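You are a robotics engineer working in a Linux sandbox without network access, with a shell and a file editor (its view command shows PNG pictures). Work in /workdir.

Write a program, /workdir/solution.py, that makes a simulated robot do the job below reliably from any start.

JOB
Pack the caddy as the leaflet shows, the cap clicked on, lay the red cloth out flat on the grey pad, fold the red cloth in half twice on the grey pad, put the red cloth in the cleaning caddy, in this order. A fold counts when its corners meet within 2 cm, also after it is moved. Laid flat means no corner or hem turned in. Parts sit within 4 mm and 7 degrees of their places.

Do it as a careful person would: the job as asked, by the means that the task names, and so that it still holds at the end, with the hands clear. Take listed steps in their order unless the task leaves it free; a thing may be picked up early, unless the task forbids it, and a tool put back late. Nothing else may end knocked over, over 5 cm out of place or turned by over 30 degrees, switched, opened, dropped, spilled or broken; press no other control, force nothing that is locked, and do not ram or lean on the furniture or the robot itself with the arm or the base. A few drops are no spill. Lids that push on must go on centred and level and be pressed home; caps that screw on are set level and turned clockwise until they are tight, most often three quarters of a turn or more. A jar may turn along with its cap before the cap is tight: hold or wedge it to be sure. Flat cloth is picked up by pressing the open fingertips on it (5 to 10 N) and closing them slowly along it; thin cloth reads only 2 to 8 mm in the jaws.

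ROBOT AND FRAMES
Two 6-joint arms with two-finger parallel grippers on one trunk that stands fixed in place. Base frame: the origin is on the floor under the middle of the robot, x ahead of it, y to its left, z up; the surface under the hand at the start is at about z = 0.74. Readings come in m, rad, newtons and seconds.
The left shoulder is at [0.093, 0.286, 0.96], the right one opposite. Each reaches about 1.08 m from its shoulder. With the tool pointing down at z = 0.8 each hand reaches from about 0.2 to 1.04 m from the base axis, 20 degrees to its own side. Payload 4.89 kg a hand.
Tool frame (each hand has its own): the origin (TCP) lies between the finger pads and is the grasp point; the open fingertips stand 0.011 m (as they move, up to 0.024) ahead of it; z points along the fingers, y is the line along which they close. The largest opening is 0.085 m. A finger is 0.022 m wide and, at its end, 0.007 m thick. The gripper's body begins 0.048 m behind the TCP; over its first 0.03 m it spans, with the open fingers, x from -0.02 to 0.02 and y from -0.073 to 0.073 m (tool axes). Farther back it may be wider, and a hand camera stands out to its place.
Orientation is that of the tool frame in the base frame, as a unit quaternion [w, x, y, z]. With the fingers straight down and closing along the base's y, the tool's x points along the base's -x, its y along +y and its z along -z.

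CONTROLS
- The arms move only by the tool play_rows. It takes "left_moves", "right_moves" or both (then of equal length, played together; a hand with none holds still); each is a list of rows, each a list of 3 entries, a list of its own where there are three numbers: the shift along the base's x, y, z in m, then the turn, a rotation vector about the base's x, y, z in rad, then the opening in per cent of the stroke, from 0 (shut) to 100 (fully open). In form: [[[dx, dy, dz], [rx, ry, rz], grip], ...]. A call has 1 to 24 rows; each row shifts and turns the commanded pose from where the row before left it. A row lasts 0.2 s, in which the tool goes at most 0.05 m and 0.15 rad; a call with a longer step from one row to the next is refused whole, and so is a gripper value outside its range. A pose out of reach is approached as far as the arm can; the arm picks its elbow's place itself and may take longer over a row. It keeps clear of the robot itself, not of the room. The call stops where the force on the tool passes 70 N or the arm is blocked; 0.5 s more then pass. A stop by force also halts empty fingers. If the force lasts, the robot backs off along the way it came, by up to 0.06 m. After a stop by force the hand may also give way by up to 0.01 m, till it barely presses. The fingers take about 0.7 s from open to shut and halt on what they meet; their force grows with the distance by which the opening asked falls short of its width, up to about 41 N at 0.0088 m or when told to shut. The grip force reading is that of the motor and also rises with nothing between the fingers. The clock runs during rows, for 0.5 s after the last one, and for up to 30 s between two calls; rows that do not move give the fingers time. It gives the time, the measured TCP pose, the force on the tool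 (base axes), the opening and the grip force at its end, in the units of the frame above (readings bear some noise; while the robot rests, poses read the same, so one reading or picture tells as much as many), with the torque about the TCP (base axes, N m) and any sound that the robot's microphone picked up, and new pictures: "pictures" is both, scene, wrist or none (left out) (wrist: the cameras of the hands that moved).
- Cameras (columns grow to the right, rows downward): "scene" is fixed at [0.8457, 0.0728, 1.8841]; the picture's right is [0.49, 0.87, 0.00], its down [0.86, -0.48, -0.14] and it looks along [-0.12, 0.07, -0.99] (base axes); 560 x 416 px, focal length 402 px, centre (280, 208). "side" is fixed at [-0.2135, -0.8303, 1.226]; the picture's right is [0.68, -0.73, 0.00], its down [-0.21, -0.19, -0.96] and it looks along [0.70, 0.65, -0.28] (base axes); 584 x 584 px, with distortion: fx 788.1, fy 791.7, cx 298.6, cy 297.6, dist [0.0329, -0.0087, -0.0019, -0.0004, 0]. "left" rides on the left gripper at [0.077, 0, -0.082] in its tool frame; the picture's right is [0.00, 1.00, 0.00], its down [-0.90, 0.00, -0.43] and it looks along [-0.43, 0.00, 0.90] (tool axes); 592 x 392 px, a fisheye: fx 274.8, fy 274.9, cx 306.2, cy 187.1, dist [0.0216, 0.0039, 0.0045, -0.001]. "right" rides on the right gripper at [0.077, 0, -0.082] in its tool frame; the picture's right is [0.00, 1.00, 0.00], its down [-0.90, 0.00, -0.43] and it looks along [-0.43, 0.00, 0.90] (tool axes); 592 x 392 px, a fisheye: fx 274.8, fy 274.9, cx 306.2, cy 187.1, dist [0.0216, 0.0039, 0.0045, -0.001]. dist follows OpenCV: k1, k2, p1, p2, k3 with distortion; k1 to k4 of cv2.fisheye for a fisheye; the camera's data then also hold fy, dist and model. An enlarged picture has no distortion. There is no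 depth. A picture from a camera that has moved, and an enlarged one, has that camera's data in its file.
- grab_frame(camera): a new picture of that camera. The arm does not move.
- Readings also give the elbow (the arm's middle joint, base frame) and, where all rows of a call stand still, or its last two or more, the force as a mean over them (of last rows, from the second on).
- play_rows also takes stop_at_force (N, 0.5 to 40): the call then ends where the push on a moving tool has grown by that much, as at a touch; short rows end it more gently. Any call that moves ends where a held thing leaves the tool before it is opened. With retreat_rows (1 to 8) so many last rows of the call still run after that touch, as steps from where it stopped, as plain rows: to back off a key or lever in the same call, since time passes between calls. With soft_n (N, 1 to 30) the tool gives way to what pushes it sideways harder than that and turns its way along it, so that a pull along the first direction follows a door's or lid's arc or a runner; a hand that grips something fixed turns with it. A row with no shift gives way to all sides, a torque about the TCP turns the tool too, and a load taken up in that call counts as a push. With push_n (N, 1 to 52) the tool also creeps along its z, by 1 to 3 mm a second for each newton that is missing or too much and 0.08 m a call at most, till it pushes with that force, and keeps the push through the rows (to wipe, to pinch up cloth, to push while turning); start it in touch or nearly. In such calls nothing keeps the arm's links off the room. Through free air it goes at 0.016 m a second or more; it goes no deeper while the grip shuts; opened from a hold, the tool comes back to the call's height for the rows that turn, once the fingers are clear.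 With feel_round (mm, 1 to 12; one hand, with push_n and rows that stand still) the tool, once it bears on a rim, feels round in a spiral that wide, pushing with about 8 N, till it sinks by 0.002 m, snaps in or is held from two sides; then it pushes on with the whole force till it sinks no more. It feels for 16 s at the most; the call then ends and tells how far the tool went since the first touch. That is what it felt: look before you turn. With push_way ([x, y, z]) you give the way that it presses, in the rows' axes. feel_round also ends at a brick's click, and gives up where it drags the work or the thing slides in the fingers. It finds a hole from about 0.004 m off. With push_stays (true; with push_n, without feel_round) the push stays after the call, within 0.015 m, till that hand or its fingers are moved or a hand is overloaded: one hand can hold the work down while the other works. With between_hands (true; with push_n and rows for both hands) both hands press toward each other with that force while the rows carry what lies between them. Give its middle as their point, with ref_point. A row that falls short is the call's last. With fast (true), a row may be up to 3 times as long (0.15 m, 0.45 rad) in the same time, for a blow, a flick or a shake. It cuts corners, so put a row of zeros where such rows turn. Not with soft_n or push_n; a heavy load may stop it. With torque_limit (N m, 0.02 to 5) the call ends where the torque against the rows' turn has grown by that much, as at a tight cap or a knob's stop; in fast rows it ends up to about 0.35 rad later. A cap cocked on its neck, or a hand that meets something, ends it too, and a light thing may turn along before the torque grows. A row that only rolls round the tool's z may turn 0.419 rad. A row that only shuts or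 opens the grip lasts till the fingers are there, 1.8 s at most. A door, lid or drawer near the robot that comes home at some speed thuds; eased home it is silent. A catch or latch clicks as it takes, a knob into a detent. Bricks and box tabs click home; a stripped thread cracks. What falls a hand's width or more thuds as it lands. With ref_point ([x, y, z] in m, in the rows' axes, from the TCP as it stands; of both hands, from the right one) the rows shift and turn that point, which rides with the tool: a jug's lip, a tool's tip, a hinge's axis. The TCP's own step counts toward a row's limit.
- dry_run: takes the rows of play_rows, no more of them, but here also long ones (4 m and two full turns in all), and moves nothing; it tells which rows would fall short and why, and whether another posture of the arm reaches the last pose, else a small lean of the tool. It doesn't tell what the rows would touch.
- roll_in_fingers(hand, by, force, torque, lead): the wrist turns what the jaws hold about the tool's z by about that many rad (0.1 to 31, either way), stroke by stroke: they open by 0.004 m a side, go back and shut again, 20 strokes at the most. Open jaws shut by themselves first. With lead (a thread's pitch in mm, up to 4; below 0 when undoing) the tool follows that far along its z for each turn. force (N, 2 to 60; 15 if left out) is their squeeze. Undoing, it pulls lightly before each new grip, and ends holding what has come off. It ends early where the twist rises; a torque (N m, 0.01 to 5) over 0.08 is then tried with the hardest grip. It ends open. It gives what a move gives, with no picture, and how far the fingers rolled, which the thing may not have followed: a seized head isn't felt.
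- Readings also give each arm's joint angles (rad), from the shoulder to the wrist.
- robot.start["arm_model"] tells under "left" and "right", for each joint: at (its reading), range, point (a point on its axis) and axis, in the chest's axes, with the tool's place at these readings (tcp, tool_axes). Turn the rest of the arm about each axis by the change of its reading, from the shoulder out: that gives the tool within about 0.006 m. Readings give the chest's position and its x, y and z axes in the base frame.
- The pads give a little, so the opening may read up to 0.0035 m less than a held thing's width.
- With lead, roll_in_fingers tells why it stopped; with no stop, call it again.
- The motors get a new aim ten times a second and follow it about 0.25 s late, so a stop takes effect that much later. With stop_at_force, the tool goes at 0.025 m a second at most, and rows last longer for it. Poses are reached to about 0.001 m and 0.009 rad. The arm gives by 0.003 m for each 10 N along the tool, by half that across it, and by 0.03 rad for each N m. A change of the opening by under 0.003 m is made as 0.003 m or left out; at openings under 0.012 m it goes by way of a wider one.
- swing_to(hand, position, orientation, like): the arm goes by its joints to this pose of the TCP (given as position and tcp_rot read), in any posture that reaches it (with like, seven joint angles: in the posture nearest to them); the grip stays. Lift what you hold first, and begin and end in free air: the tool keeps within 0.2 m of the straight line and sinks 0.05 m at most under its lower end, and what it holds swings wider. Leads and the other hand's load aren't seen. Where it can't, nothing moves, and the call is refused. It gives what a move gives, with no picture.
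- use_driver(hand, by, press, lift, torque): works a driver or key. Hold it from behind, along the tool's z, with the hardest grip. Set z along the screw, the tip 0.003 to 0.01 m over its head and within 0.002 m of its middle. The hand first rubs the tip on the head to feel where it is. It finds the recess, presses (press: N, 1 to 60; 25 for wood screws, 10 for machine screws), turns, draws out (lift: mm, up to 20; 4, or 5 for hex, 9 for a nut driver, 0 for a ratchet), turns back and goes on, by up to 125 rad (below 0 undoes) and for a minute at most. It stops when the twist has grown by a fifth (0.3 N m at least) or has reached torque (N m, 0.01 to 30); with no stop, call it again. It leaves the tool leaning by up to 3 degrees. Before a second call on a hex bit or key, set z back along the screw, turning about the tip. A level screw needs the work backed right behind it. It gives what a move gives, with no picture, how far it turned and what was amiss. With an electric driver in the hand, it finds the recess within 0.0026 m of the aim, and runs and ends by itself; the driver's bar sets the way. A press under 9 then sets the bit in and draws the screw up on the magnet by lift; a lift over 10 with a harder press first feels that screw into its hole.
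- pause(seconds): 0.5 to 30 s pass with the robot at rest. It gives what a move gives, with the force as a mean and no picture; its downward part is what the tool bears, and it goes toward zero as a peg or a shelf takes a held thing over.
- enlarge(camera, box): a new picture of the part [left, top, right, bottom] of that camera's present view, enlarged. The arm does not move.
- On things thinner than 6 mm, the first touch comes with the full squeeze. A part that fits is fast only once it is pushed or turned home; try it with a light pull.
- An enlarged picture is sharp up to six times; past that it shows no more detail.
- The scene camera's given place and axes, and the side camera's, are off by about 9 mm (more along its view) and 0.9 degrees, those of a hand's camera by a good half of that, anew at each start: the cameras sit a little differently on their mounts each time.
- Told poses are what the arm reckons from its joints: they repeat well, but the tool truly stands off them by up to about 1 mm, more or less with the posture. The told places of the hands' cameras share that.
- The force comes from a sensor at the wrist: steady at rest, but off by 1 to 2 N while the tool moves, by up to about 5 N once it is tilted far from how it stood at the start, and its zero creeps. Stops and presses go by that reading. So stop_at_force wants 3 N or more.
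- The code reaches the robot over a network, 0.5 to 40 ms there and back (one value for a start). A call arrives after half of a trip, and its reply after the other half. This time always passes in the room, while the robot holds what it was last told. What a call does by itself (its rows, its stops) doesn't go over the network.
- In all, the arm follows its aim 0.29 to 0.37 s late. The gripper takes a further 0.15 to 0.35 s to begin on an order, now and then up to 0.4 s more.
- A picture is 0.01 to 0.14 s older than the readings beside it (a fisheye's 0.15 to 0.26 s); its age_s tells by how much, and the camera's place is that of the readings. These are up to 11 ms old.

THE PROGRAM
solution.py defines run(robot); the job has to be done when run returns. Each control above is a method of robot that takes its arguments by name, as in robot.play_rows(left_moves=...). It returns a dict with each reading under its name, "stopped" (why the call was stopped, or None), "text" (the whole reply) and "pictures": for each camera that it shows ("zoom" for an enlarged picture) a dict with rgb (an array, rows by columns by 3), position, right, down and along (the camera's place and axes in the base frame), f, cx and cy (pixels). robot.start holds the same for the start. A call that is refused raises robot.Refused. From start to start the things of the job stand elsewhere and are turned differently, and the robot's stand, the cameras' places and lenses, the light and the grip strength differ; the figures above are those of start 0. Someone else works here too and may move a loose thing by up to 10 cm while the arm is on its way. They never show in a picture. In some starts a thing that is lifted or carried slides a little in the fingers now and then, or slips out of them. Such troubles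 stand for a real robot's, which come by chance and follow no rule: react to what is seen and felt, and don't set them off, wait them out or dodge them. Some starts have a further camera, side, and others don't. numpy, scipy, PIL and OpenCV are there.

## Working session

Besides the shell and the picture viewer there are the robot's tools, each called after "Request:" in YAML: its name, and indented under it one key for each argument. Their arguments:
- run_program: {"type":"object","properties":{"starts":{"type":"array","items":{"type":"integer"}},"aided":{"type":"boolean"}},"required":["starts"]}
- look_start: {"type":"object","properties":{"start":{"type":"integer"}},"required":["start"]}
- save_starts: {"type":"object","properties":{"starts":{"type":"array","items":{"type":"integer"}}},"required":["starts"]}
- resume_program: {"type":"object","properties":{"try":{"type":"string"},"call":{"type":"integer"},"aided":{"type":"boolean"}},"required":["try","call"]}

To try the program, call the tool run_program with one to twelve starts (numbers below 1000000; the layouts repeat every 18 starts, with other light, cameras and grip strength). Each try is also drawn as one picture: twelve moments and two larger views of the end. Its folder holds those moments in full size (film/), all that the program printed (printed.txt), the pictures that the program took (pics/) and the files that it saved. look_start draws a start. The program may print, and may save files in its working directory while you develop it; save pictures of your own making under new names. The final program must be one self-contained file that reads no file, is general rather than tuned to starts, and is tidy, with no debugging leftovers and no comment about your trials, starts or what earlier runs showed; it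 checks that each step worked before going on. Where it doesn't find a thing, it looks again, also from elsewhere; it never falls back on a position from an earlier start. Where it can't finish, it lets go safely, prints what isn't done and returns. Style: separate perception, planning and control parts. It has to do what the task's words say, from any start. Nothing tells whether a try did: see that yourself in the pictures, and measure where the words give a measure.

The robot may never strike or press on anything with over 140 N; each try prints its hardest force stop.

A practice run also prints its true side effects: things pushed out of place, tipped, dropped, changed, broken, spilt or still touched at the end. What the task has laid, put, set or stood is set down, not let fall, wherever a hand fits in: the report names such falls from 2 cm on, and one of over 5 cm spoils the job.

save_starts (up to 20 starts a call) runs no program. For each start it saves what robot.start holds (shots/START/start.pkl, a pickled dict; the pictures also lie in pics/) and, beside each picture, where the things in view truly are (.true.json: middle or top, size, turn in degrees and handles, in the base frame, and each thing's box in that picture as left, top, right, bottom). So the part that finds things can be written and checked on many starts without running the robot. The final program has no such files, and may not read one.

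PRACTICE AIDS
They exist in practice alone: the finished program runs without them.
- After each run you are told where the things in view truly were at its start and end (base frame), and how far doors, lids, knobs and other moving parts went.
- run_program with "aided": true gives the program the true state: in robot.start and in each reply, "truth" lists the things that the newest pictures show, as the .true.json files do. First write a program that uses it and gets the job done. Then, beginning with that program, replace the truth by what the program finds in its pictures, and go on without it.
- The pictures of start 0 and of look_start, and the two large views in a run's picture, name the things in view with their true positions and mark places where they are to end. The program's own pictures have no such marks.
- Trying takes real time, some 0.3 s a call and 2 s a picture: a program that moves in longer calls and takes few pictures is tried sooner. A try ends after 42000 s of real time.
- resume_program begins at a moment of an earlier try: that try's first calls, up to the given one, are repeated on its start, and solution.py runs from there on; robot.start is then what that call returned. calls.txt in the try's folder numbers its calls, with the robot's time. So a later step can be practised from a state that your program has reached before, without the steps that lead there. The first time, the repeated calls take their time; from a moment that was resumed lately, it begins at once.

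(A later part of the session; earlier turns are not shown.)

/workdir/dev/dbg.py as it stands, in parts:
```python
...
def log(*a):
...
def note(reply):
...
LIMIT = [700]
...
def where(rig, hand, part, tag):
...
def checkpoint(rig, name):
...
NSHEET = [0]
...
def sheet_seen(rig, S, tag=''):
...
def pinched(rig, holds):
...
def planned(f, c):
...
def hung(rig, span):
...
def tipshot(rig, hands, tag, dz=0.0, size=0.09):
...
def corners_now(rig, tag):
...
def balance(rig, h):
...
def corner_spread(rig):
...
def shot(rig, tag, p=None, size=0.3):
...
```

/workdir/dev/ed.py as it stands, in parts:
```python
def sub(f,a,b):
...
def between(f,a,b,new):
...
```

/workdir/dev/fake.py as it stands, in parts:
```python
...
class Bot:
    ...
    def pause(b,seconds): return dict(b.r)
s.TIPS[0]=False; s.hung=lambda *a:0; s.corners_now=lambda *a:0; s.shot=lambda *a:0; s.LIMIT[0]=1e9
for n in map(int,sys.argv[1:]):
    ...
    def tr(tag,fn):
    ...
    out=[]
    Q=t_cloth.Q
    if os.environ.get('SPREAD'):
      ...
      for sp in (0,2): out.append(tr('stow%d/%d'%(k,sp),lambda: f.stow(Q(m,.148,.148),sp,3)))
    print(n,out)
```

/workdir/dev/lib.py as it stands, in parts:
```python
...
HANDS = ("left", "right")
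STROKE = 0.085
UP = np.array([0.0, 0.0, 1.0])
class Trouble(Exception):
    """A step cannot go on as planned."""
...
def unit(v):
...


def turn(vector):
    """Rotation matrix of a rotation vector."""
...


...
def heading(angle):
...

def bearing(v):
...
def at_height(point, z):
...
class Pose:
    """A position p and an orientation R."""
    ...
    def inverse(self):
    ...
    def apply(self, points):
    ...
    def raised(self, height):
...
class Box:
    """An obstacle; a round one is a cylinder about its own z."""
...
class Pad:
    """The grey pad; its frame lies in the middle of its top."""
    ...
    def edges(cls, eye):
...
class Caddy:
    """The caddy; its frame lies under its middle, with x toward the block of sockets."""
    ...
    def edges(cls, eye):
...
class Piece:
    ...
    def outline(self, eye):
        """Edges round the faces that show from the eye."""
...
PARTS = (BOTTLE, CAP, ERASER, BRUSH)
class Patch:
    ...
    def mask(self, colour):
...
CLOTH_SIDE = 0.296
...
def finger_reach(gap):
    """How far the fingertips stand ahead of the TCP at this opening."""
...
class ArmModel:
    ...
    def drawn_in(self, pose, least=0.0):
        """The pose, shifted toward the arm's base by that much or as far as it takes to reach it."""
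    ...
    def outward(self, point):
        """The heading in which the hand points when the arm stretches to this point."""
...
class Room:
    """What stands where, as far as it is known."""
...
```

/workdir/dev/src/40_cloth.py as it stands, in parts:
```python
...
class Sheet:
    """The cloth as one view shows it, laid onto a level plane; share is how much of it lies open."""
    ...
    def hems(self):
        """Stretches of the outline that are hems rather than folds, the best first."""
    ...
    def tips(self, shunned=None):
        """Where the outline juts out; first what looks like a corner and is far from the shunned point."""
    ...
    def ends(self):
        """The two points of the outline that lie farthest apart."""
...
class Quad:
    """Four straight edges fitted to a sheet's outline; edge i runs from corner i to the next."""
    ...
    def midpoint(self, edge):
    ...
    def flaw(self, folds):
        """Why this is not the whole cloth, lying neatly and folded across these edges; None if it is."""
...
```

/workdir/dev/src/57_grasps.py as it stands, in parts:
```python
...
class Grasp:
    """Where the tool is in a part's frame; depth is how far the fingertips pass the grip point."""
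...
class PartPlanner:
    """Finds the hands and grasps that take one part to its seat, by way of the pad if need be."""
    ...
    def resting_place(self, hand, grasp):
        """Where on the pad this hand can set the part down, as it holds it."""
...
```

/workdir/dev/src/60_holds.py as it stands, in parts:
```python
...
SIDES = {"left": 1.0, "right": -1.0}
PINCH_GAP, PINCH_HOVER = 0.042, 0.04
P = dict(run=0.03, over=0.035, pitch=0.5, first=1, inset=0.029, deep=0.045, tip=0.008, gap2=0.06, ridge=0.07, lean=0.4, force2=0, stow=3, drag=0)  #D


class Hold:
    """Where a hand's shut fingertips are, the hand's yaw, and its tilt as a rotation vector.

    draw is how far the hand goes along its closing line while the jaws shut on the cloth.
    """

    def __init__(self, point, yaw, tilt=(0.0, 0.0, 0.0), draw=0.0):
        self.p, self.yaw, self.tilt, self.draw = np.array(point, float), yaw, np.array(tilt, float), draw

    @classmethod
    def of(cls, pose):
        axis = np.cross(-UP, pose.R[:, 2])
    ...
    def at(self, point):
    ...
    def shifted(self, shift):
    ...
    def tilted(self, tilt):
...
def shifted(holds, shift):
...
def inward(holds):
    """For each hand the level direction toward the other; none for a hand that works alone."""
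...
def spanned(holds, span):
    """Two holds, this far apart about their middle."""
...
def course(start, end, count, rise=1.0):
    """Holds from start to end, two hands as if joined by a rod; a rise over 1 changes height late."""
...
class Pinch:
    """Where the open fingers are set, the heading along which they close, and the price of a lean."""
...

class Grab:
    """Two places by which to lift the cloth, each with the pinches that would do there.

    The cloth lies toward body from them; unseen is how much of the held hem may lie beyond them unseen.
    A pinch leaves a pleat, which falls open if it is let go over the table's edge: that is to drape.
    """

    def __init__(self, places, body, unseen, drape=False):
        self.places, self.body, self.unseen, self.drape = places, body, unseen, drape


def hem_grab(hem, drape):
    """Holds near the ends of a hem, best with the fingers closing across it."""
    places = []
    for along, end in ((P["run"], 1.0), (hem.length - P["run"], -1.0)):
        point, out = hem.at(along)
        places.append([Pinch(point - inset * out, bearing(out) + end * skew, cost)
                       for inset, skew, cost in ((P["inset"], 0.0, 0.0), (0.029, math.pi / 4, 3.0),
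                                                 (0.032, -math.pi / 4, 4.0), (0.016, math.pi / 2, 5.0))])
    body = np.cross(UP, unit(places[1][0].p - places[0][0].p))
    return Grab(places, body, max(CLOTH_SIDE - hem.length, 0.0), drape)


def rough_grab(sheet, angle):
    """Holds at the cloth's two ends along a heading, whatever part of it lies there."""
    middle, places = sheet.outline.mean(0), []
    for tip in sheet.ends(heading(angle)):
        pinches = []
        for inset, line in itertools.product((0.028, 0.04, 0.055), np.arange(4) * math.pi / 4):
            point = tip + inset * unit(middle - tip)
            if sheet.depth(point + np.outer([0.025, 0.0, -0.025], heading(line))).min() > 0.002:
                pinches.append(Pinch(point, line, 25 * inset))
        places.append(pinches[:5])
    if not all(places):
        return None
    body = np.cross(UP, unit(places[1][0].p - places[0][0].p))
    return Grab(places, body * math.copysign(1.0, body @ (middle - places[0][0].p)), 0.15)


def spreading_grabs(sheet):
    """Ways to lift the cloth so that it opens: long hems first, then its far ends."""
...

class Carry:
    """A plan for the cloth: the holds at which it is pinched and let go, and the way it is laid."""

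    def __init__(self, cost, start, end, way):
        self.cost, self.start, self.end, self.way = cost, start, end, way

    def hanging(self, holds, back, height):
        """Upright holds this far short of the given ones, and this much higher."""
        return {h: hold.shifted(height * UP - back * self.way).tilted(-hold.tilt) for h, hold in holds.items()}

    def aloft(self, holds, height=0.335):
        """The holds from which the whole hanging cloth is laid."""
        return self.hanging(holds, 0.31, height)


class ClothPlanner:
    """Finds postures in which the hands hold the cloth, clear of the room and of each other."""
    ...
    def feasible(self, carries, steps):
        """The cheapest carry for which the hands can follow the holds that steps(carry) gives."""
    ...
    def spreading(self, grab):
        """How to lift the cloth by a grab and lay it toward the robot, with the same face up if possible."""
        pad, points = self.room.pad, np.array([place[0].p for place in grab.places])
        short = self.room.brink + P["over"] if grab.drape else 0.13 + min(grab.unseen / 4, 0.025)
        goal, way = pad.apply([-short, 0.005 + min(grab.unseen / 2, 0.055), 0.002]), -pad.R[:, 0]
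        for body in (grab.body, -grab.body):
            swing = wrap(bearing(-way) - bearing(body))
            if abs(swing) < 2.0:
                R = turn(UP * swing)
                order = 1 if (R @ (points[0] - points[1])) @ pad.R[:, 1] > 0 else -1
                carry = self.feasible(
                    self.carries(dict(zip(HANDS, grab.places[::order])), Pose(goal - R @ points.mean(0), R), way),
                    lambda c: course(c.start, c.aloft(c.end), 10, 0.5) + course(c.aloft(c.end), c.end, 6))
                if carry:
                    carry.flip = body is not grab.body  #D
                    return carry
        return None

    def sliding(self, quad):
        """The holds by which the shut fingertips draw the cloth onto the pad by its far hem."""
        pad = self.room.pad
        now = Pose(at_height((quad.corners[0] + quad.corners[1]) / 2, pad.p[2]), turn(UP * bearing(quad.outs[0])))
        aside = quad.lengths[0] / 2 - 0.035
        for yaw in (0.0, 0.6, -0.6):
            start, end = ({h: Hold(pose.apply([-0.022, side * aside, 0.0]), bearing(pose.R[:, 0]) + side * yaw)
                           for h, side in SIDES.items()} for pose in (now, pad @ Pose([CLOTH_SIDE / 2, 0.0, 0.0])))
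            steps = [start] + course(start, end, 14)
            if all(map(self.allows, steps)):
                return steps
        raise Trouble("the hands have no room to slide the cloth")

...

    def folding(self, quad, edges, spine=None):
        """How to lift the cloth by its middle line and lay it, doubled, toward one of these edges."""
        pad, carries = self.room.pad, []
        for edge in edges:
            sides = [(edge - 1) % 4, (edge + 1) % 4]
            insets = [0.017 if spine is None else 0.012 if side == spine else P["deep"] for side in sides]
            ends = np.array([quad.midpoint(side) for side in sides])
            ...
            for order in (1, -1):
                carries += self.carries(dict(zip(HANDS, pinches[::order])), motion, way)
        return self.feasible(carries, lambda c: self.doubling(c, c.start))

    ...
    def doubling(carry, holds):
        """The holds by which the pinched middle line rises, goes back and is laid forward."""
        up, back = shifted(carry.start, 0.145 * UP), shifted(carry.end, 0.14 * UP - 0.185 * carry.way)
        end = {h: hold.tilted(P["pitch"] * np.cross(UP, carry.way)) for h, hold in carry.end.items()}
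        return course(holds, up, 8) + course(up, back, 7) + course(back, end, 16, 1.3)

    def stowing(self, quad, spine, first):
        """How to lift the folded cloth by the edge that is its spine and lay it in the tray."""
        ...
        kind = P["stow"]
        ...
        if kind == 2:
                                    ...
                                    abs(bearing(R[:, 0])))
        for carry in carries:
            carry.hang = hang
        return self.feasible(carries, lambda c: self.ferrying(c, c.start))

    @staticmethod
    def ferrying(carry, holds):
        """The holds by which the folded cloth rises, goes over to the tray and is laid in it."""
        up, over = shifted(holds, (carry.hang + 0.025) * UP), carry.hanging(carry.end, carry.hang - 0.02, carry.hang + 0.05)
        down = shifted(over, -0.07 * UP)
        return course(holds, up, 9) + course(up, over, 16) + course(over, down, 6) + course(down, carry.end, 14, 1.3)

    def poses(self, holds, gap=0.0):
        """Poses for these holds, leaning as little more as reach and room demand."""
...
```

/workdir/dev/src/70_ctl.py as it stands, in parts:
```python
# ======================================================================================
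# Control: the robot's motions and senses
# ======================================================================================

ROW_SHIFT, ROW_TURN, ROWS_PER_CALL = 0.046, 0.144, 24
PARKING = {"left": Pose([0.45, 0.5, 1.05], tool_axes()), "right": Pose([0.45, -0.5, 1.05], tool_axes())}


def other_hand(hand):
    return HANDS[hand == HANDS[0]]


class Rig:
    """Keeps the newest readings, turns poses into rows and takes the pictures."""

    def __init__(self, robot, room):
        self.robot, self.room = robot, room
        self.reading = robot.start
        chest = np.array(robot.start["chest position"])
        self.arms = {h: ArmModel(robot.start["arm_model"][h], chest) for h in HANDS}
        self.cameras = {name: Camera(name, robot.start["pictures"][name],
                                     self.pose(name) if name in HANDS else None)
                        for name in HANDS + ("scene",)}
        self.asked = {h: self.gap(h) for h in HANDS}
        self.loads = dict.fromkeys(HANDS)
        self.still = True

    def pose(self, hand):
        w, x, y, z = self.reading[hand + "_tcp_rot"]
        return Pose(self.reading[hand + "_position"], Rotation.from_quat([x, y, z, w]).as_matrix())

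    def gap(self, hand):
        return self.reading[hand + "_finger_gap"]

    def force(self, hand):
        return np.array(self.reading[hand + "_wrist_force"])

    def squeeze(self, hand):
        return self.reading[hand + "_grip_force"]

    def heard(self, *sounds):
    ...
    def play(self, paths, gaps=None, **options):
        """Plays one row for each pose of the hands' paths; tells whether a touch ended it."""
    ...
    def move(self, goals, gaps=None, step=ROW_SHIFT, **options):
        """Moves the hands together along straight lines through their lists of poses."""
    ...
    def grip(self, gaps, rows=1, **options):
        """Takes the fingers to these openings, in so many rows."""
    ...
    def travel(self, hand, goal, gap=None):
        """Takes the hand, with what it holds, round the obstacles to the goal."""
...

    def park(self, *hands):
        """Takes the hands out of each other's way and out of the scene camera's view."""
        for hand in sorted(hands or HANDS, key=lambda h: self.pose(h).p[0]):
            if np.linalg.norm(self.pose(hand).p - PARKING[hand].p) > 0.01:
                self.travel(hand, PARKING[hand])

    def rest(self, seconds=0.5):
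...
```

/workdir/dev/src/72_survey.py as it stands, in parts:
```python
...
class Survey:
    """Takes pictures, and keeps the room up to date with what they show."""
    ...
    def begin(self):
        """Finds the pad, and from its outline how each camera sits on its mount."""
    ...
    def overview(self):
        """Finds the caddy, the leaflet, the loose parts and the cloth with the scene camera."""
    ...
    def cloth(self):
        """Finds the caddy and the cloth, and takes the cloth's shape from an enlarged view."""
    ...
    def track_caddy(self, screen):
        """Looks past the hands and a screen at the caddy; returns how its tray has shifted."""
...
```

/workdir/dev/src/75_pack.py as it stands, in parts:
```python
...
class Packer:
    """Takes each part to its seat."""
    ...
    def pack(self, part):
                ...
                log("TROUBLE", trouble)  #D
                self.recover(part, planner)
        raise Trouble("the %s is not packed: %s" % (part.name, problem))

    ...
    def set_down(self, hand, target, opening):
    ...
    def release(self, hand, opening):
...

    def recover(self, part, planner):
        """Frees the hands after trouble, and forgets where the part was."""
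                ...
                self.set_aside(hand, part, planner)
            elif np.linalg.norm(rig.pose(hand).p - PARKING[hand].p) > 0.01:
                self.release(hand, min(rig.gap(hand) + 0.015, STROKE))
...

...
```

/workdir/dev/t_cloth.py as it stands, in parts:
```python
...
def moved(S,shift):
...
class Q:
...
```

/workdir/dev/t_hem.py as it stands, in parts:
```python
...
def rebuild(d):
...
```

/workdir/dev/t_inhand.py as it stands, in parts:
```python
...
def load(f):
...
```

```bash
cd /workdir/dev; cat > /tmp/p.py <<'EOF'
from ed import *
H='60_holds.py'
between(H,'P = dict(','\n\n\nclass Hold','P = dict(deep=0.035, tip=0.008, gap2=0.06, ridge=0.07, stow=4)  #D')
between(H,'class Grab:','class Carry:','''class Grab:
    """One or two places by which to lift the cloth, each with the pinches that would do there.

    The cloth lies toward body from them; unseen is how much of the held hem may lie beyond them unseen.
    A pinch leaves a pleat, which falls open if it is let go over the table's edge: that is to drape.
    """

    def __init__(self, places, body=None, unseen=0.0, drape=False):
        self.places, self.body, self.unseen, self.drape = places, body, unseen, drape


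def hem_grab(sheet, hem):
    """Holds near the ends of a hem, best with the fingers closing across it."""
    places = []
    for along, end in ((0.03, 1.0), (hem.length - 0.03, -1.0)):
        point, out = hem.at(along)
        places.append([Pinch(point - inset * out, bearing(out) + end * skew, cost)
                       for inset, skew, cost in ((0.029, 0.0, 0.0), (0.029, math.pi / 4, 3.0),
                                                 (0.032, -math.pi / 4, 4.0), (0.016, math.pi / 2, 5.0))])
    return Grab(places, np.cross(UP, unit(places[1][0].p - places[0][0].p)),
                max(CLOTH_SIDE - hem.length, 0.0), hem.length > 0.22 and sheet.share > 0.5)


def tip_grab(sheet, tips):
    """Holds just inside tips of the outline, with both fingers on the cloth; None if there is no room."""
    middle, places = sheet.outline.mean(0), []
    for tip in tips:
        inside = unit(np.mean([p for p in sheet.outline if np.linalg.norm(p - tip) < 0.06], axis=0) - tip)
        pinches = [Pinch(tip + inset * inside, bearing(inside) + skew, 40 * inset)
                   for inset in (0.03, 0.04, 0.055) for skew in np.array([0, 2, 1, -1]) * math.pi / 4]
        places.append([pinch for pinch in pinches if sheet.depth(
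            pinch.p + np.outer([0.025, 0.0, -0.025], heading(pinch.line))).min() > 0.002][:5])
    body = np.cross(UP, unit(tips[-1] - tips[0]))
    return Grab(places, body * math.copysign(1.0, body @ (middle - tips[0]))) if all(places) else None


def opening_grabs(sheet, shunned):
    """Ways to lift the cloth so that it opens: by a hem, else by two far ends, else by one corner."""
    grabs = [hem_grab(sheet, hem) for hem in sheet.hems() if hem.merit > 0.085 and hem.length > 0.16]
    if sheet.share < 0.7 and np.linalg.norm(np.subtract(*sheet.ends())) > 0.33:
        grabs.append(tip_grab(sheet, sheet.ends()))
    return list(filter(None, grabs + [tip_grab(sheet, [tip]) for tip in sheet.tips(shunned)]))


''')
sub(H,'self.room.brink + P["over"] if','self.room.brink + 0.035 if')
between(H,'    def sliding(self','    def folding(','''    def sliding(self, quad, edge):
        """The holds by which the shut fingertips draw the cloth, by this edge, to the pad's middle."""
        out, sheet = quad.outs[edge], quad.sheet
        now = Pose(at_height(quad.midpoint(edge), self.room.pad.p[2]), turn(UP * bearing(out)))
        breadth = now.inverse().apply(sheet.outline)[:, 1]
        goal = self.room.pad @ Pose(np.zeros(3), turn(UP * edge * math.pi / 2))
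        motion = goal @ Pose([CLOTH_SIDE / 2, -(breadth.min() + breadth.max()) / 2, 0.0]) @ now.inverse()
        points = []
        for side in (1, -1):
            line = now.apply([[-0.022 - run, side * (quad.lengths[edge] / 2 - 0.035 - run / 2), 0.0]
                              for run in np.arange(0.0, 0.1, 0.005)])
            points.append(line[np.argmax(sheet.depth(line) > 0.016)])
        points.sort(key=lambda point: -point[1] - 0.3 * point[0])
        for order, yaw in itertools.product((1, -1), (0.0, 0.6, -0.6, 1.5)):
            start = {h: Hold(point, SIDES[h] * yaw) for h, point in zip(HANDS, points[::order])}
            end = {h: Hold(motion.apply(hold.p), hold.yaw + bearing(motion.R[:, 0])) for h, hold in start.items()}
            steps = [start] + course(start, end, 14)
            if all(map(self.allows, steps)):
                return steps
        raise Trouble("the hands have no room to slide the cloth")

    def hauling(self, grab):
        """How one hand lifts the cloth by a grab and trails it over the pad."""
        carries, pinches = [], grab.places[0]
        for hand, cost in (("left", 0.0), ("right", 1.0)):
            carries += self.carries({hand: pinches}, Pose(np.zeros(3)), np.zeros(3), cost)
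        return self.feasible(carries, lambda c: self.trailing(c.start))

    def trailing(self, holds):
        """The holds by which one hand takes the cloth aloft and lays it across the pad."""
        pad, (hand, hold), arms = self.room.pad, next(iter(holds.items())), self.arms
        last = pad.apply([-0.06, 0.27 if hand == "left" else 0.2, 0.006])
        first = pad.apply([0.05, -0.08, 0.42])
        high, end = ({hand: Hold(point, hold.yaw + arms[hand].outward(point) - arms[hand].outward(hold.p))}
                     for point in (first, last))
        up = {hand: hold.shifted(0.2 * UP).tilted(-hold.tilt)}
        return course(holds, up, 7) + course(up, high, 12, 0.6) + course(high, high, 2) + course(high, end, 22)

''')
sub(H,'''        up, back = shifted(carry.start, 0.145 * UP), shifted(carry.end, 0.14 * UP - 0.185 * carry.way)
        end = {h: hold.tilted(P["pitch"] * np.cross(UP, carry.way)) for h, hold in carry.end.items()}
        return course(holds, up, 8) + course(up, back, 7) + course(back, end, 16, 1.3)
''','''        up, back = shifted(carry.start, 0.165 * UP), shifted(carry.end, 0.16 * UP - 0.2 * carry.way)
        low = shifted(back, -0.022 * UP)
        end = {h: hold.tilted(0.5 * np.cross(UP, carry.way)) for h, hold in carry.end.items()}
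        return course(holds, up, 8) + course(up, back, 8) + course(back, low, 3) + course(low, end, 17, 1.3)
''')
sub(H,'''        for carry in carries:
            carry.hang = hang
''','''        for carry in carries:
            carry.hang = hang
            if kind == 4:
                carry.start = {h: hold.tilted(0.08 * np.cross(UP, out)) for h, hold in carry.start.items()}
                carry.end = {h: hold.tilted(0.4 * np.cross(UP, carry.way)) for h, hold in carry.end.items()}
                carry.hang = 0.12
''')
sub(H,'''        up, over = shifted(holds, (carry.hang + 0.025) * UP), carry.hanging(carry.end, carry.hang - 0.02, carry.hang + 0.05)
        down = shifted(over, -0.07 * UP)
        return course(holds, up, 9) + course(up, over, 16) + course(over, down, 6) + course(down, carry.end, 14, 1.3)
''','''        up, over = shifted(holds, (carry.hang + 0.03) * UP), carry.hanging(carry.end, min(carry.hang - 0.01, 0.15), carry.hang + 0.05)
        return course(holds, up, 9) + course(up, over, 15)

    @staticmethod
    def bedding(carry, holds):
        """The holds by which the folded cloth, which hangs over the tray, is laid in it."""
        over = carry.hanging(carry.end, min(carry.hang - 0.01, 0.15), carry.hang + 0.05)
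        down = shifted(over, -0.06 * UP)
        return course(holds, over, 3) + course(over, down, 5) + course(down, carry.end, 14, 1.3)
''')
sub(H,'return self.feasible(carries, lambda c: self.ferrying(c, c.start))','return self.feasible(carries, lambda c: self.ferrying(c, c.start) + self.bedding(c, self.ferrying(c, c.start)[-1]))')
sub(H,'rises, goes over to the tray and is laid in it."""','rises and goes over to the tray."""')
sub(H,'''        for edge in edges:
            sides''','''        for edge in edges:
            sides''')
sub(H,'carries += self.carries(dict(zip(HANDS, pinches[::order])), motion, way)','carries += self.carries(dict(zip(HANDS, pinches[::order])), motion, way, 5.0 * (edge % 2 == 0))')
sub(H,'''    def folding(self, quad, edges, spine=None):
        """How to lift the cloth by its middle line and lay it, doubled, toward one of these edges."""
        pad, carries = self.room.pad, []
        for edge in edges:
''','''    def folding(self, quad, spine):
        """How to lift the cloth by its middle line, across an earlier fold's spine, and lay it doubled."""
        pad, carries = self.room.pad, []
        for edge in range(4) if spine is None else ((spine + 1) % 4, (spine + 3) % 4):
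''')
open('src/80_fold.py','w').write('''# ======================================================================================
# Control: spreading, folding and stowing the cloth
# ======================================================================================

PINCH_FORCE = 7.0
# Least openings of the shut jaws with one layer of cloth pinched up between them, and with two.
ONE_LAYER, TWO_LAYERS = 0.0017, 0.0031


class Pincher:
    """Takes hold of cloth, carries it and lets it go."""

    def __init__(self, rig, room):
        self.rig, self.room = rig, room
        self.planner = ClothPlanner(rig.arms, room)

    def holding(self, hand):
        return self.rig.asked[hand] == 0.0 and 0.0012 < self.rig.gap(hand) < 0.03

    def follow(self, steps, gaps=None, **options):
        """Takes the hands through a list of holds; returns the last."""
        path = self.planner.path(steps, 0.0 if gaps is None else gaps)
        self.rig.move(path, None if gaps is None else dict.fromkeys(path, gaps), **options)
        return steps[-1]

    def carry(self, steps, **options):
        """The same with the cloth in the fingers."""
        holds = self.follow(steps, **options)
        if not all(map(self.holding, holds)):
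            raise Trouble("the cloth has slipped from the fingers")
        return holds

    def press(self, hand, force):
        """Lowers the hand from just over the cloth till it pushes on it."""
        rig = self.rig
        idle = rig.force(hand)[2]
        for _ in range(3):
            rig.grip({hand: rig.asked[hand]}, rows=6, push_n=force, push_way=[0, 0, -1])
            if rig.force(hand)[2] - idle > 0.65 * force:
                break
        log("  press", hand, balance(rig, hand))  #D

    def pinch(self, holds, least=ONE_LAYER):
        """Presses the open fingertips on the cloth, shuts them along it and lifts it a little."""
        rig, empty, lifted = self.rig, list(holds), {}
        for hand in sorted(holds, key=lambda h: -holds[h].p[0]):
            rig.travel(hand, holds[hand].opened().pose(PINCH_GAP).raised(PINCH_HOVER), PINCH_GAP)
        for gap in PINCH_GAP + np.array([0.0, 0.006, 0.012]):
            for hand in empty:
                pose = holds[hand].opened().pose(gap)
                if gap > PINCH_GAP:
                    rig.move({hand: pose.raised(PINCH_HOVER)}, {hand: gap}, step=0.01)
                rig.move({hand: pose.raised(0.006)}, step=0.01, stop_at_force=5.0)
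                self.press(hand, PINCH_FORCE)
            self.gather({hand: holds[hand] for hand in empty}, gap)
            lifted.update({h: holds[h].at(Hold.of(rig.pose(h)).p + 0.018 * UP) for h in empty})
            try:
                rig.move({h: lifted[h].pose() for h in empty}, step=0.005)
            except Stopped:
                rig.rest()
            pinched(rig, holds)  #D
            empty = [hand for hand in holds if rig.gap(hand) < least]
            if not empty:
                return lifted
        raise Trouble("the fingers did not catch the cloth")

    def gather(self, holds, gap):
        """Shuts the pressed fingers slowly, rubbing a little; they rise as they grow longer."""
        rig, parts = self.rig, np.minimum(np.arange(1, 14) / 10, 1.0)
        gaps = np.where(gap * (1 - parts) > 0.012, gap * (1 - parts), 0.0)
        rise = finger_reach(0.0) - finger_reach(gap) - 0.0008
        rig.play({h: [rig.pose(h).shifted(t * (hold.draw * hold.line + rise * UP)
                                          + 0.0006 * (i % 2) * heading(hold.yaw)) for i, t in enumerate(parts)]
                  for h, hold in holds.items()}, dict.fromkeys(holds, gaps))

    def pinch_doubled(self, holds, lead):
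        """One hand raises a ridge from the spine; the other takes that ridge by both of its layers."""
        rig, second, way = self.rig, other_hand(lead), inward(holds)[lead]
        nip = holds[second].shifted(P["tip"] * UP).pose()
        rig.travel(second, rig.arms[second].drawn_in(nip.shifted(0.05 * UP + 0.04 * way)), P["gap2"])
        self.pinch({lead: holds[lead]}, TWO_LAYERS)
        rig.move({lead: holds[lead].shifted(P["ridge"] * UP + 0.012 * way).pose()}, step=0.008)
        rig.move({second: [nip.raised(0.04), nip]}, step=0.01)
        tipshot(rig, [second], "open", 0, 0.14)  #D
        rig.grip({second: 0.0})
        pinched(rig, holds)  #D
        level = shifted(holds, P["ridge"] * UP)
        rig.move({hand: hold.pose() for hand, hold in level.items()}, step=0.008)
        pinched(rig, holds)  #D
        if min(map(rig.gap, holds)) < TWO_LAYERS - 0.0003:
            raise Trouble("the fingers did not catch both layers")
        return level

    def unpinch(self, holds):
        """Opens the fingers on the cloth as they were shut, which smooths the pinch out, and lifts them."""
        opened = {h: hold.opened() for h, hold in holds.items()}
        self.follow([holds] + course(holds, opened, 7), PINCH_GAP * np.minimum(np.arange(2, 10) / 7, 1.0))
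        self.withdraw(opened)

    def withdraw(self, holds):
        """Lifts the empty hands; the robot may take the end of their push for a loss, and stop."""
        gap = max(self.rig.asked[hand] for hand in holds)
        try:
            self.follow([shifted(holds, PINCH_HOVER * UP)], [gap])
        except Stopped:
            self.follow([shifted(holds, PINCH_HOVER * UP)], [gap])

    def put_down(self):
        """Frees the hands after trouble; cloth that hangs from one of them is laid on the pad."""
        rig, pad = self.rig, self.room.pad
        holder = next((hand for hand in HANDS if self.holding(hand)
                       and rig.pose(hand).p[2] > pad.p[2] + 0.07), None)
        for hand in HANDS:
            if hand != holder and np.linalg.norm(rig.pose(hand).p - PARKING[hand].p) > 0.01:
                rig.grip({hand: max(rig.gap(hand), 0.03)})
                rig.move({hand: rig.arms[hand].drawn_in(rig.pose(hand).raised(0.05))})
                rig.park(hand)
        if holder:
            try:
                self.follow(self.planner.trailing({holder: Hold.of(rig.pose(holder))}))
            finally:
                self.unpinch({holder: Hold.of(rig.pose(holder))})


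class Folder(Pincher):
    """Lays the cloth flat, folds it and stows it, and looks at it after each step."""

    def __init__(self, rig, room, survey):
        super().__init__(rig, room)
        self.survey = survey

    def inspect(self):
        sheet = self.survey.cloth()
        self.planner = ClothPlanner(self.rig.arms, self.room)
        inspected(self, sheet)  #D
        return sheet

    def lay_flat(self):
        """Lifts the cloth and lays it down again till it lies flat on the pad; returns its Quad."""
        pad, shunned, best, stalls = self.room.pad, None, 0.0, 0
        for _ in range(16):
            sheet = self.inspect()
            quad = Quad(sheet) if sheet.share > 0.9 else None
            try:
                if quad and not quad.flaw([]):
                    if np.abs(pad.inverse().apply(quad.corners)[:, :2]).max() < Pad.SIDE / 2 - 0.002:
                        return quad
                    self.slide(quad, int(np.argmax(np.array(quad.outs) @ (pad.p - quad.middle))))
                    continue
                stalls = stalls + 1 if sheet.share < best + 0.03 else 0
                best = max(best, sheet.share)
                grabs = opening_grabs(sheet, shunned)
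                first = stalls % max(len(grabs), 1)
                grab = next(filter(self.open_out, grabs[first:] + grabs[:first]), None)
                if grab is None:
                    raise Trouble("the hands cannot reach the cloth")
                if len(grab.places) == 1:
                    shunned, best = pad.apply([-0.06, 0.27, 0.0]), 0.0
            except Trouble as trouble:
                log("TROUBLE", trouble)  #D
                self.put_down()
        raise Trouble("the cloth does not lie flat")

    def open_out(self, grab):
        """Lifts the cloth by a grab and lays it down again; tells whether the hands could reach it."""
        alone = len(grab.places) == 1
        carry = self.planner.hauling(grab) if alone else self.planner.spreading(grab)
        if carry:
            planned(self, carry)  #D
            holds = self.pinch(carry.start)
            self.unpinch(self.carry(self.planner.trailing(holds)) if alone else self.spread(grab, carry, holds))
            if grab.drape:
                self.slide(Quad(self.inspect()), 0)
        return carry is not None

    def spread(self, grab, carry, holds):
        """Draws the pinched cloth taut in the air and lays it over the pad; returns the holds."""
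        rig, planner = self.rig, self.planner
        span = min(np.linalg.norm(holds["left"].p - holds["right"].p) - 0.002, 0.26)
        holds = self.carry(course(holds, carry.aloft(spanned(carry.end, span)), 20, 0.5))
        if not 0.22 < span < 0.25:
            rig.rest()
            apart = course(holds, spanned(holds, 0.42), int((0.42 - span) / 0.005))
            self.carry([holds] + list(itertools.takewhile(planner.allows, apart)), stop_at_force=3.0)
            span = np.linalg.norm(Hold.of(rig.pose("left")).p - Hold.of(rig.pose("right")).p) - 0.003
        hung(rig, span)  #D
        end = shifted(spanned(carry.end, span), max(span / 2 - 0.15, 0.0) * self.room.pad.R[:, 1])
        high, low = carry.aloft(end), shifted(end, 0.014 * UP - 0.035 * carry.way)
        touching = carry.aloft(end, 0.27 + min(grab.unseen / 3, 0.05))
        return self.carry(course(high, touching, 3) + course(touching, low, 18, 1.1) + course(low, end, 3))

    def slide(self, quad, edge):
        """Draws the cloth by this edge to the pad's middle, under the shut fingertips."""
        rig, steps = self.rig, self.planner.sliding(quad, edge)
        for hand, pose in self.planner.poses(shifted(steps[0], PINCH_HOVER * UP)).items():
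            rig.travel(hand, pose, 0.0)
        self.follow(course(shifted(steps[0], PINCH_HOVER * UP), shifted(steps[0], 0.005 * UP), 3))
        for hand in HANDS:
            self.press(hand, 4.0)
        depth = {h: (Hold.of(rig.pose(h)).p[2] - steps[0][h].p[2]) * UP for h in HANDS}
        steps = [{h: hold.shifted(depth[h]) for h, hold in holds.items()} for holds in steps]
        self.withdraw(self.follow(steps + steps[-1:]))

    def fold(self, quad, spines):
        """Folds the cloth in half once more; returns its Quad, and the edges that are then folds."""
        spine = spines[0] if spines else None
        carry = self.planner.folding(quad, spine)
        if carry is None:
            raise Trouble("the hands cannot reach the cloth's middle line")
        planned(self, carry)  #D
        if spines:
            holds = self.pinch_doubled(carry.start, max(HANDS, key=lambda h: carry.start[h].p @ quad.outs[spine]))
        else:
            holds = self.pinch(carry.start)
        steps = self.planner.doubling(carry, holds)
        if spines: self.carry(steps[:8]); shot(self.rig, "up", self.room.pad.p + 0.08 * UP); steps = steps[8:]  #D
        holds = self.carry(steps)
        corners_now(self.rig, "down")  #D
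        self.rig.grip(dict.fromkeys(holds, 0.022))
        past = shifted(holds, 0.045 * carry.way - 0.003 * UP)
        self.withdraw(self.follow(course(holds, past, 6), [0.022] * 6))
        spines = spines + [round(bearing(carry.way) / (math.pi / 2)) % 4]
        quad = Quad(self.inspect())
        log("FOLD", len(spines), quad.flaw(spines), corner_spread(self.rig)); checkpoint(self.rig, "fold%d" % len(spines))  #D
        if len(spines) == 2 and quad.sheet.share < 0.3: return quad, spines  #D
        if quad.flaw(spines):
            raise Trouble("the fold is not neat: " + quad.flaw(spines))
        return quad, spines

    def stow(self, quad, spines):
        """Lays the folded cloth in the caddy's tray."""
        carry = self.planner.stowing(quad, spines[1], spines[0])
        if carry is None:
            raise Trouble("the hand cannot take the folded cloth to the tray")
        planned(self, carry)  #D
        holds = self.carry(self.planner.ferrying(carry, self.pinch(carry.start, TWO_LAYERS)))
        shot(self.rig, "ferry", self.rig.pose("right").p - 0.08 * UP)  #D
        hanging = Box(Pose(holds["right"].p - 0.08 * UP), (0.2, 0.2, 0.18), is_round=True)
        carry.end = shifted(carry.end, self.survey.track_caddy(hanging))
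        self.planner = ClothPlanner(self.rig.arms, self.room)
        holds = self.carry(self.planner.bedding(carry, holds))
        corners_now(self.rig, "down")  #D
        self.unpinch(holds)
        shot(self.rig, "stowed", self.room.caddy.apply(Caddy.TRAY_MIDDLE))  #D
        sheet = self.inspect()
        log("STOWED", corner_spread(self.rig))  #D
        if np.abs(self.room.caddy.inverse().apply(sheet.outline) - Caddy.TRAY_MIDDLE)[:, :2].max() > 0.12:
            raise Trouble("the cloth does not lie inside the tray")
''')
open('src/90_job.py','w').write('''# ======================================================================================
# The job
# ======================================================================================

class Job:
    """Takes the steps in their order, and keeps the list of what is still to do."""

    CLOTH_STEPS = ["lay the cloth flat", "fold it once", "fold it again", "put it in the caddy"]

    def __init__(self, robot):
        room = Room()
        self.rig = Rig(robot, room)
        self.survey = Survey(self.rig, room)
        self.packer = Packer(self.rig, room, self.survey)
        self.folder = Folder(self.rig, room, self.survey)
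        self.to_do = ["pack the " + part.name for part in PARTS] + self.CLOTH_STEPS

    def work(self):
        self.survey.begin()
        checkpoint(self.rig, "begin")  #D
        for part in PARTS:
            self.survey.overview()
            self.packer.pack(part)
            self.to_do.pop(0)
            checkpoint(self.rig, part.name.split()[-1])  #D
        for _ in range(4):
            self.to_do = list(self.CLOTH_STEPS)
            try:
                return self.see_to_cloth()
            except Trouble as trouble:
                print("Starting afresh with the cloth, as %s." % trouble)
                log("TROUBLE afresh", trouble)  #D
                self.folder.put_down()
        raise Trouble("the cloth does not come out right")

    def see_to_cloth(self):
        quad, spines = self.folder.lay_flat(), []
        checkpoint(self.rig, "flat")  #D
        for _ in range(2):
            self.to_do.pop(0)
            quad, spines = self.folder.fold(quad, spines)
        self.to_do.pop(0)
        self.folder.stow(quad, spines)
        self.to_do.pop(0)

    def let_go(self):
        """Sets down what the hands hold and takes them clear, as far as that can be done."""
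        for step in (self.packer.free_hands, self.folder.put_down, self.rig.park):
            try:
                step()
            except Trouble as trouble:
                print("While letting go: %s." % trouble)


def run(robot):
    debug_start(robot)  #D
    job = Job(robot)
    try:
        job.work()
    except Trouble as trouble:
        log("GIVING UP", trouble)  #D
        print("Giving up, as %s." % trouble)
        job.let_go()
    except Exception: log(traceback.format_exc())  #D
    print("Not done: %s." % ", ".join(job.to_do) if job.to_do else "The job is done.")
''')
between('75_pack.py','    def recover(self',None,'''    def free_hands(self):
        """Sets a held part down on the pad, and backs the hands away from where they worked."""
        rig = self.rig
        for hand in HANDS:
            if rig.loads[hand] and self.holding(hand):
                part, held = rig.loads[hand]
                grasp = Grasp(held.inverse(), rig.gap(hand) + 0.005, 0.0, 0.019)
                place = PartPlanner(part, rig.arms, self.room).resting_place(hand, grasp)
                self.set_down(hand, place, grasp.opening)
            elif rig.loads[hand] or (rig.gap(hand) > 0.01 or rig.gap(hand) < 0.0012) and not rig.parked(hand):
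                self.release(hand, min(rig.gap(hand) + 0.015, STROKE))
''')
sub('75_pack.py','''                self.recover(part, planner)
''','''                self.free_hands()
                room.loose.pop(part, None)
''')
sub('70_ctl.py','''    def park(self, *hands):''','''    def parked(self, hand):
        return np.linalg.norm(self.pose(hand).p - PARKING[hand].p) < 0.01

    def park(self, *hands):''')
sub('70_ctl.py','if np.linalg.norm(self.pose(hand).p - PARKING[hand].p) > 0.01:','if not self.parked(hand):')
sub('80_fold.py','np.linalg.norm(rig.pose(hand).p - PARKING[hand].p) > 0.01:','not rig.parked(hand):')
EOF
PYTHONPATH=. python3 /tmp/p.py; grep -n "\.area" src/*.py dbg.py t_*.py | cut -c1-120; grep -n "^PARTS" src/*.py
```

```text
dbg.py:67:    cv2.putText(im, '%s %.0f%% true %.0f t%.0f' % (tag, 100 * S.area / CLOTH_SIDE ** 2, 100 * opened if opened
dbg.py:69:    log('SHEET', NSHEET[0], tag, 'area %.3f' % (S.area / CLOTH_SIDE ** 2), 'true', opened, (1000 * tc).round()
t_data.py:17:        if S.area<0.012: continue
t_data.py:18:        if out and out[-1][0]==r and abs(out[-1][2].area-S.area)<0.002 and np.linalg.norm(out[-1][2].outlin
t_data.py:19:        out.append((r,os.path.basename(f),S)); print(r,f[-14:],round(S.area/CLOTH_SIDE**2,2))
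t_hem.py:5:    S.mask=S.segment(); S.area=S.mask.sum()*1e-6
t_sheet.py:13:    cv2.putText(im,txt+' %.0f%%'%(100*S.area/CLOTH_SIDE**2),(5,22),0,0.65,(255,255,0),2)
src/35_parts.py:153:PARTS = (BOTTLE, CAP, ERASER, BRUSH)
```

```bash
cd /workdir/dev; cat > /tmp/p.py <<'EOF'
from ed import *
import re
s=open('src/80_fold.py').read().replace('def put_down','def free_hands').replace('self.put_down()','self.free_hands()'); open('src/80_fold.py','w').write(s)
sub('75_pack.py','elif rig.loads[hand] or (rig.gap(hand) > 0.01 or rig.gap(hand) < 0.0012) and not rig.parked(hand):','elif not rig.parked(hand):')
sub('90_job.py','''                self.folder.put_down()
''','''                self.folder.free_hands()
''')
sub('90_job.py','''        for step in (self.packer.free_hands, self.folder.put_down, self.rig.park):
''','''        worker = self.packer if len(self.to_do) > len(self.CLOTH_STEPS) else self.folder
        for step in (worker.free_hands, self.rig.park):
''')
d='/workdir/dev/dbg.py'
s=open(d).read().replace('100 * S.area / CLOTH_SIDE ** 2','100 * S.share').replace('(S.area / CLOTH_SIDE ** 2)','S.share')
s+='''def inspected(f, sheet):
    sheet_seen(f.rig, sheet); f.sheet = sheet; f.shown = NSHEET[0]
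    try:
        q = Quad(sheet)
        log('  QUAD', (q.corners[:, :2] * 1000).round().astype(int).tolist(), 'len', (q.lengths * 1000).round(), 'blunt', (q.blunt * 1000).round(), 'dents', (q.dents * 1000).round(), 'bulge %.0f' % (1000 * q.bulge))
    except Exception as e: log('  QUAD failed', e)
def debug_start(robot):
    import os, re
    note(robot.start); cwd = os.getcwd(); m = re.search(r'start(\\d+)', cwd)
    key = np.round(robot.start['pictures']['scene']['position'], 4).tolist()
    n = min(KEYS, key=lambda k: np.linalg.norm(np.array(KEYS[k]) - key)) if KEYS else -1
    P.update(VARIANTS.get(n, {})); LIMIT[0] = TIME_LIMIT
    log('START', n, cwd, key, P)
KEYS, VARIANTS, TIME_LIMIT = {}, {}, 1300
'''
open(d,'w').write(s)
sub('/workdir/dev/t_hem.py','S.area=S.mask.sum()*1e-6','S.share=S.mask.sum()*1e-6/CLOTH_SIDE**2')
f='/workdir/dev/fake.py'
s=open(f).read().replace('f.put_down()','f.free_hands()').replace("s.shot=lambda *a:0;","s.shot=lambda *a:0; s.checkpoint=lambda *a:0; s.corner_spread=lambda *a:0;")
open(f,'w').write(s)
between(f,'    Q=t_cloth.Q','    print(n,out)','''    def Q(m,a,b,yaw=0):
        q=t_cloth.Q(m,a,b,yaw); S=s.Sheet.__new__(s.Sheet); c=q.corners; S.outline=np.vstack([np.linspace(c[i],c[(i+1)%4],100) for i in range(4)]); S.depth=lambda p: np.ones(len(p)); S.share=0.25; q.sheet=S; q.flaw=lambda f:None; return q
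    import glob
    f.inspect=lambda: Q(m,.2,.2).sheet
    class Sv: track_caddy=staticmethod(lambda b: np.zeros(3))
    f.survey=Sv; RQ=s.Quad if 'RQ' not in globals() else RQ
    if os.environ.get('SPREAD'):
      s.Quad=lambda sh: Q(m+[-0.09,0.02,0],.2,.296,0.05)
      for fn in ['027_start0/sheet01','027_start0/sheet03','027_start4/sheet01','027_start4/sheet03','027_start4/sheet05','027_start4/sheet08','026_start0/sheet05','027_start8/sheet01','027_start8/sheet03']:
        S=t_cloth.rebuild(pickle.load(open(f'/workdir/runs/{fn}.pkl','rb'))); S.__class__=s.Sheet; S=t_cloth.moved(S,(np.array(T['red cloth']['centre']) if fn.endswith('01') else m+[-0.05,0.05,0])-S.outline.mean(0)); g=s.opening_grabs(S,None)
        out.append(tr(fn[8:]+str([len(x.places) for x in g]),lambda: out.append(next((i for i,x in enumerate(g) if f.open_out(x)),'NO WAY'))))
      for e in range(4): out.append(tr('slide%d'%e,lambda: f.slide(Q(m-0.06*s.heading(e*np.pi/2),.296,.296,0.05),e)))
    s.Quad=lambda sh: Q(m,.148,.148)
    for tag,q,sp in (('f1',Q(m,.296,.296),[]),('f2 x',Q(m,.296,.148),[1]),('f2 x',Q(m,.296,.148),[3])): out.append(tr(tag,lambda: f.fold(q,sp)))
    f.inspect=lambda: Q(r2.caddy.apply(s.Caddy.TRAY_MIDDLE),.15,.15).sheet
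    for k in (2,4,5):
      s.P['stow']=k
      for sp in ([1,0],[3,2],[1,2],[3,0]): out.append(tr('stow%d/%s'%(k,sp),lambda: f.stow(Q(m,.148,.148),sp)))
''')
EOF
PYTHONPATH=. python3 /tmp/p.py; python3 build.py dbg.py; time SPREAD=1 python3 fake.py 0 5 11 1 | cut -c1-1200
```

```text
2932 lines
0 stow4/[1, 0] TROUBLE no free way for the hand [('stow', 'holds = self.carry(self.planner.ferrying(carry, se'), ('pinch', 'rig.travel(hand, holds[hand].opened().pose(PINCH_G'), ('travel', 'route = plan_route(self.arms[hand], self.pose(hand')]
0 stow4/[3, 2] TROUBLE the hands have no room to carry the cloth [('stow', 'self.unpinch(holds)'), ('unpinch', 'self.follow([holds] + course(holds, opened, 7), PI'), ('follow', 'path = self.planner.path(steps, 0.0 if gaps is Non')]
0 stow4/[1, 2] TROUBLE the hands have no room to carry the cloth [('stow', 'self.unpinch(holds)'), ('unpinch', 'self.follow([holds] + course(holds, opened, 7), PI'), ('follow', 'path = self.planner.path(steps, 0.0 if gaps is Non')]
0 stow4/[3, 0] TROUBLE no free way for the hand [('stow', 'holds = self.carry(self.planner.ferrying(carry, se'), ('pinch', 'rig.travel(hand, holds[hand].opened().pose(PINCH_G'), ('travel', 'route = plan_route(self.arms[hand], self.pose(hand')]
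0 [0, 't0/sheet01[1, 1, 1, 1, 1, 1, 1, 1] 26', 0, 't0/sheet03[1, 1, 1, 1, 1, 1, 1, 1] 27', 0, 't4/sheet01[1, 1, 1, 1, 1, 1, 1, 1] 29', 0, 't4/sheet03[1, 1, 1, 1, 1] 26', 0, 't4/sheet05[1, 1, 1, 1, 1] 26', 0, 't4/sheet08[1, 1, 1, 1, 1, 1, 1, 1] 26', 0, 't0/sheet05[2, 2, 1, 1, 1, 1, 1] 42', 0, 't8/sheet01[2, 1, 1, 1, 1, 1, 1] 51', 0, 't8/sheet03[2, 2, 2, 1, 1, 1, 1, 1, 1] 60', 'slide0 25', 'slide1 25', 'slide2 22', 'slide3 25', 'f1 44', 'f2 x 41', 'f2 x 43', 'stow2/[1, 0] 28', 'stow2/[3, 2] 27', 'stow2/[1, 2] 28', 'stow2/[3, 0] 27', 'stow4/[1, 0] 0', 'stow4/[3, 2] 26', 'stow4/[1, 2] 26', 'stow4/[3, 0] 0', 'stow5/[1, 0] 28', 'stow5/[3, 2] 28', 'stow5/[1, 2] 28', 'stow5/[3, 0] 28']
5 stow4/[1, 0] TROUBLE no free way for the hand [('stow', 'holds = self.carry(self.planner.ferrying(carry, se'), ('pinch', 'rig.travel(hand, holds[hand].opened().pose(PINCH_G'), ('travel', 'route = plan_route(self.arms[hand], self.pose(hand')]
5 stow4/[3, 2] TROUBLE the hands have no room to carry the cloth [('stow', 'self.unpinch(holds)'), ('unpinch', 'self.follow([holds] + course(holds, opened, 7), PI'), ('follow', 'path = self.planner.path(steps, 0.0 if gaps is Non')]
5 stow4/[1, 2] TROUBLE the hands have no room to carry the cloth [('stow', 'self.unpinch(holds)'), ('unpinch', 'self.follow([holds] + course(holds, opened, 7), PI'), ('follow', 'path = self.planner.path(steps, 0.0 if gaps is Non')]
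5 stow4/[3, 0] TROUBLE no free way for the hand [('stow', 'holds = self.carry(self.planner.ferrying(carry, se'), ('pinch', 'rig.travel(hand, holds[hand].opened().pose(PINCH_G'), ('travel', 'route = plan_route(self.arms[hand], self.pose(hand')]
5 [0, 't0/sheet01[1, 1, 1, 1, 1, 1, 1, 1] 26', 0, 't0/sheet03[1, 1, 1, 1, 1, 1, 1, 1] 28', 0, 't4/sheet01[1, 1, 1, 1, 1, 1, 1, 1] 29', 0, 't4/sheet03[1, 1, 1, 1, 1] 27', 0, 't4/sheet05[1, 1, 1, 1, 1] 27', 0, 't4/sheet08[1, 1, 1, 1, 1, 1, 1, 1] 27', 0, 't0/sheet05[2, 2, 1, 1, 1, 1, 1] 42', 0, 't8/sheet01[2, 1, 1, 1, 1, 1, 1] 53', 0, 't8/sheet03[2, 2, 2, 1, 1, 1, 1, 1, 1] 64', 'slide0 25', 'slide1 26', 'slide2 23', 'slide3 26', 'f1 45', 'f2 x 42', 'f2 x 42', 'stow2/[1, 0] 28', 'stow2/[3, 2] 26', 'stow2/[1, 2] 27', 'stow2/[3, 0] 27', 'stow4/[1, 0] 0', 'stow4/[3, 2] 26', 'stow4/[1, 2] 26', 'stow4/[3, 0] 0', 'stow5/[1, 0] 28', 'stow5/[3, 2] 27', 'stow5/[1, 2] 28', 'stow5/[3, 0] 28']
11 stow4/[1, 0] TROUBLE no free way for the hand [('stow', 'holds = self.carry(self.planner.ferrying(carry, se'), ('pinch', 'rig.travel(hand, holds[hand].opened().pose(PINCH_G'), ('travel', 'route = plan_route(self.arms[hand], self.pose(hand')]
11 stow4/[3, 2] TROUBLE the hands have no room to carry the cloth [('stow', 'self.unpinch(holds)'), ('unpinch', 'self.follow([holds] + course(holds, opened, 7), PI'), ('follow', 'path = self.planner.path(steps, 0.0 if gaps is Non')]
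11 stow4/[1, 2] TROUBLE the hands have no room to carry the cloth [('stow', 'self.unpinch(holds)'), ('unpinch', 'self.follow([holds] + course(holds, opened, 7), PI'), ('follow', 'path = self.planner.path(steps, 0.0 if gaps is Non')]
11 stow4/[3, 0] TROUBLE no free way for the hand [('stow', 'holds = self.carry(self.planner.ferrying(carry, se'), ('pinch', 'rig.travel(hand, holds[hand].opened().pose(PINCH_G'), ('travel', 'route = plan_route(self.arms[hand], self.pose(hand')]
11 [0, 't0/sheet01[1, 1, 1, 1, 1, 1, 1, 1] 26', 0, 't0/sheet03[1, 1, 1, 1, 1, 1, 1, 1] 26', 0, 't4/sheet01[1, 1, 1, 1, 1, 1, 1, 1] 29', 0, 't4/sheet03[1, 1, 1, 1, 1] 26', 0, 't4/sheet05[1, 1, 1, 1, 1] 26', 0, 't4/sheet08[1, 1, 1, 1, 1, 1, 1, 1] 26', 0, 't0/sheet05[2, 2, 1, 1, 1, 1, 1] 42', 0, 't8/sheet01[2, 1, 1, 1, 1, 1, 1] 52', 0, 't8/sheet03[2, 2, 2, 1, 1, 1, 1, 1, 1] 60', 'slide0 24', 'slide1 25', 'slide2 22', 'slide3 25', 'f1 44', 'f2 x 42', 'f2 x 43', 'stow2/[1, 0] 28', 'stow2/[3, 2] 27', 'stow2/[1, 2] 28', 'stow2/[3, 0] 28', 'stow4/[1, 0] 0', 'stow4/[3, 2] 26', 'stow4/[1, 2] 26', 'stow4/[3, 0] 0', 'stow5/[1, 0] 31', 'stow5/[3, 2] 28', 'stow5/[1, 2] 28', 'stow5/[3, 0] 28']
1 stow4/[1, 0] TROUBLE the hands have no room to carry the cloth [('stow', 'self.unpinch(holds)'), ('unpinch', 'self.follow([holds] + course(holds, opened, 7), PI'), ('follow', 'path = self.planner.path(steps, 0.0 if gaps is Non')]
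1 stow4/[3, 2] TROUBLE the hands have no room to carry the cloth [('stow', 'self.unpinch(holds)'), ('unpinch', 'self.follow([holds] + course(holds, opened, 7), PI'), ('follow', 'path = self.planner.path(steps, 0.0 if gaps is Non')]
1 stow4/[1, 2] TROUBLE the hands have no room to carry the cloth [('stow', 'self.unpinch(holds)'), ('unpinch', 'self.follow([holds] + course(holds, opened, 7), PI'), ('follow', 'path = self.planner.path(steps, 0.0 if gaps is Non')]
1 stow4/[3, 0] TROUBLE the hands have no room to carry the cloth [('stow', 'self.unpinch(holds)'), ('unpinch', 'self.follow([holds] + course(holds, opened, 7), PI'), ('follow', 'path = self.planner.path(steps, 0.0 if gaps is Non')]
1 [0, 't0/sheet01[1, 1, 1, 1, 1, 1, 1, 1] 26', 0, 't0/sheet03[1, 1, 1, 1, 1, 1, 1, 1] 28', 0, 't4/sheet01[1, 1, 1, 1, 1, 1, 1, 1] 29', 0, 't4/sheet03[1, 1, 1, 1, 1] 27', 0, 't4/sheet05[1, 1, 1, 1, 1] 27', 0, 't4/sheet08[1, 1, 1, 1, 1, 1, 1, 1] 27', 0, 't0/sheet05[2, 2, 1, 1, 1, 1, 1] 42', 0, 't8/sheet01[2, 1, 1, 1, 1, 1, 1] 53', 0, 't8/sheet03[2, 2, 2, 1, 1, 1, 1, 1, 1] 63', 'slide0 25', 'slide1 25', 'slide2 22', 'slide3 25', 'f1 39', 'f2 x 42', 'f2 x 43', 'stow2/[1, 0] 27', 'stow2/[3, 2] 26', 'stow2/[1, 2] 26', 'stow2/[3, 0] 27', 'stow4/[1, 0] 26', 'stow4/[3, 2] 26', 'stow4/[1, 2] 26', 'stow4/[3, 0] 26', 'stow5/[1, 0] 28', 'stow5/[3, 2] 27', 'stow5/[1, 2] 27', 'stow5/[3, 0] 28']
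real	1m10.776s
user	1m9.850s
sys	0m0.389s
```

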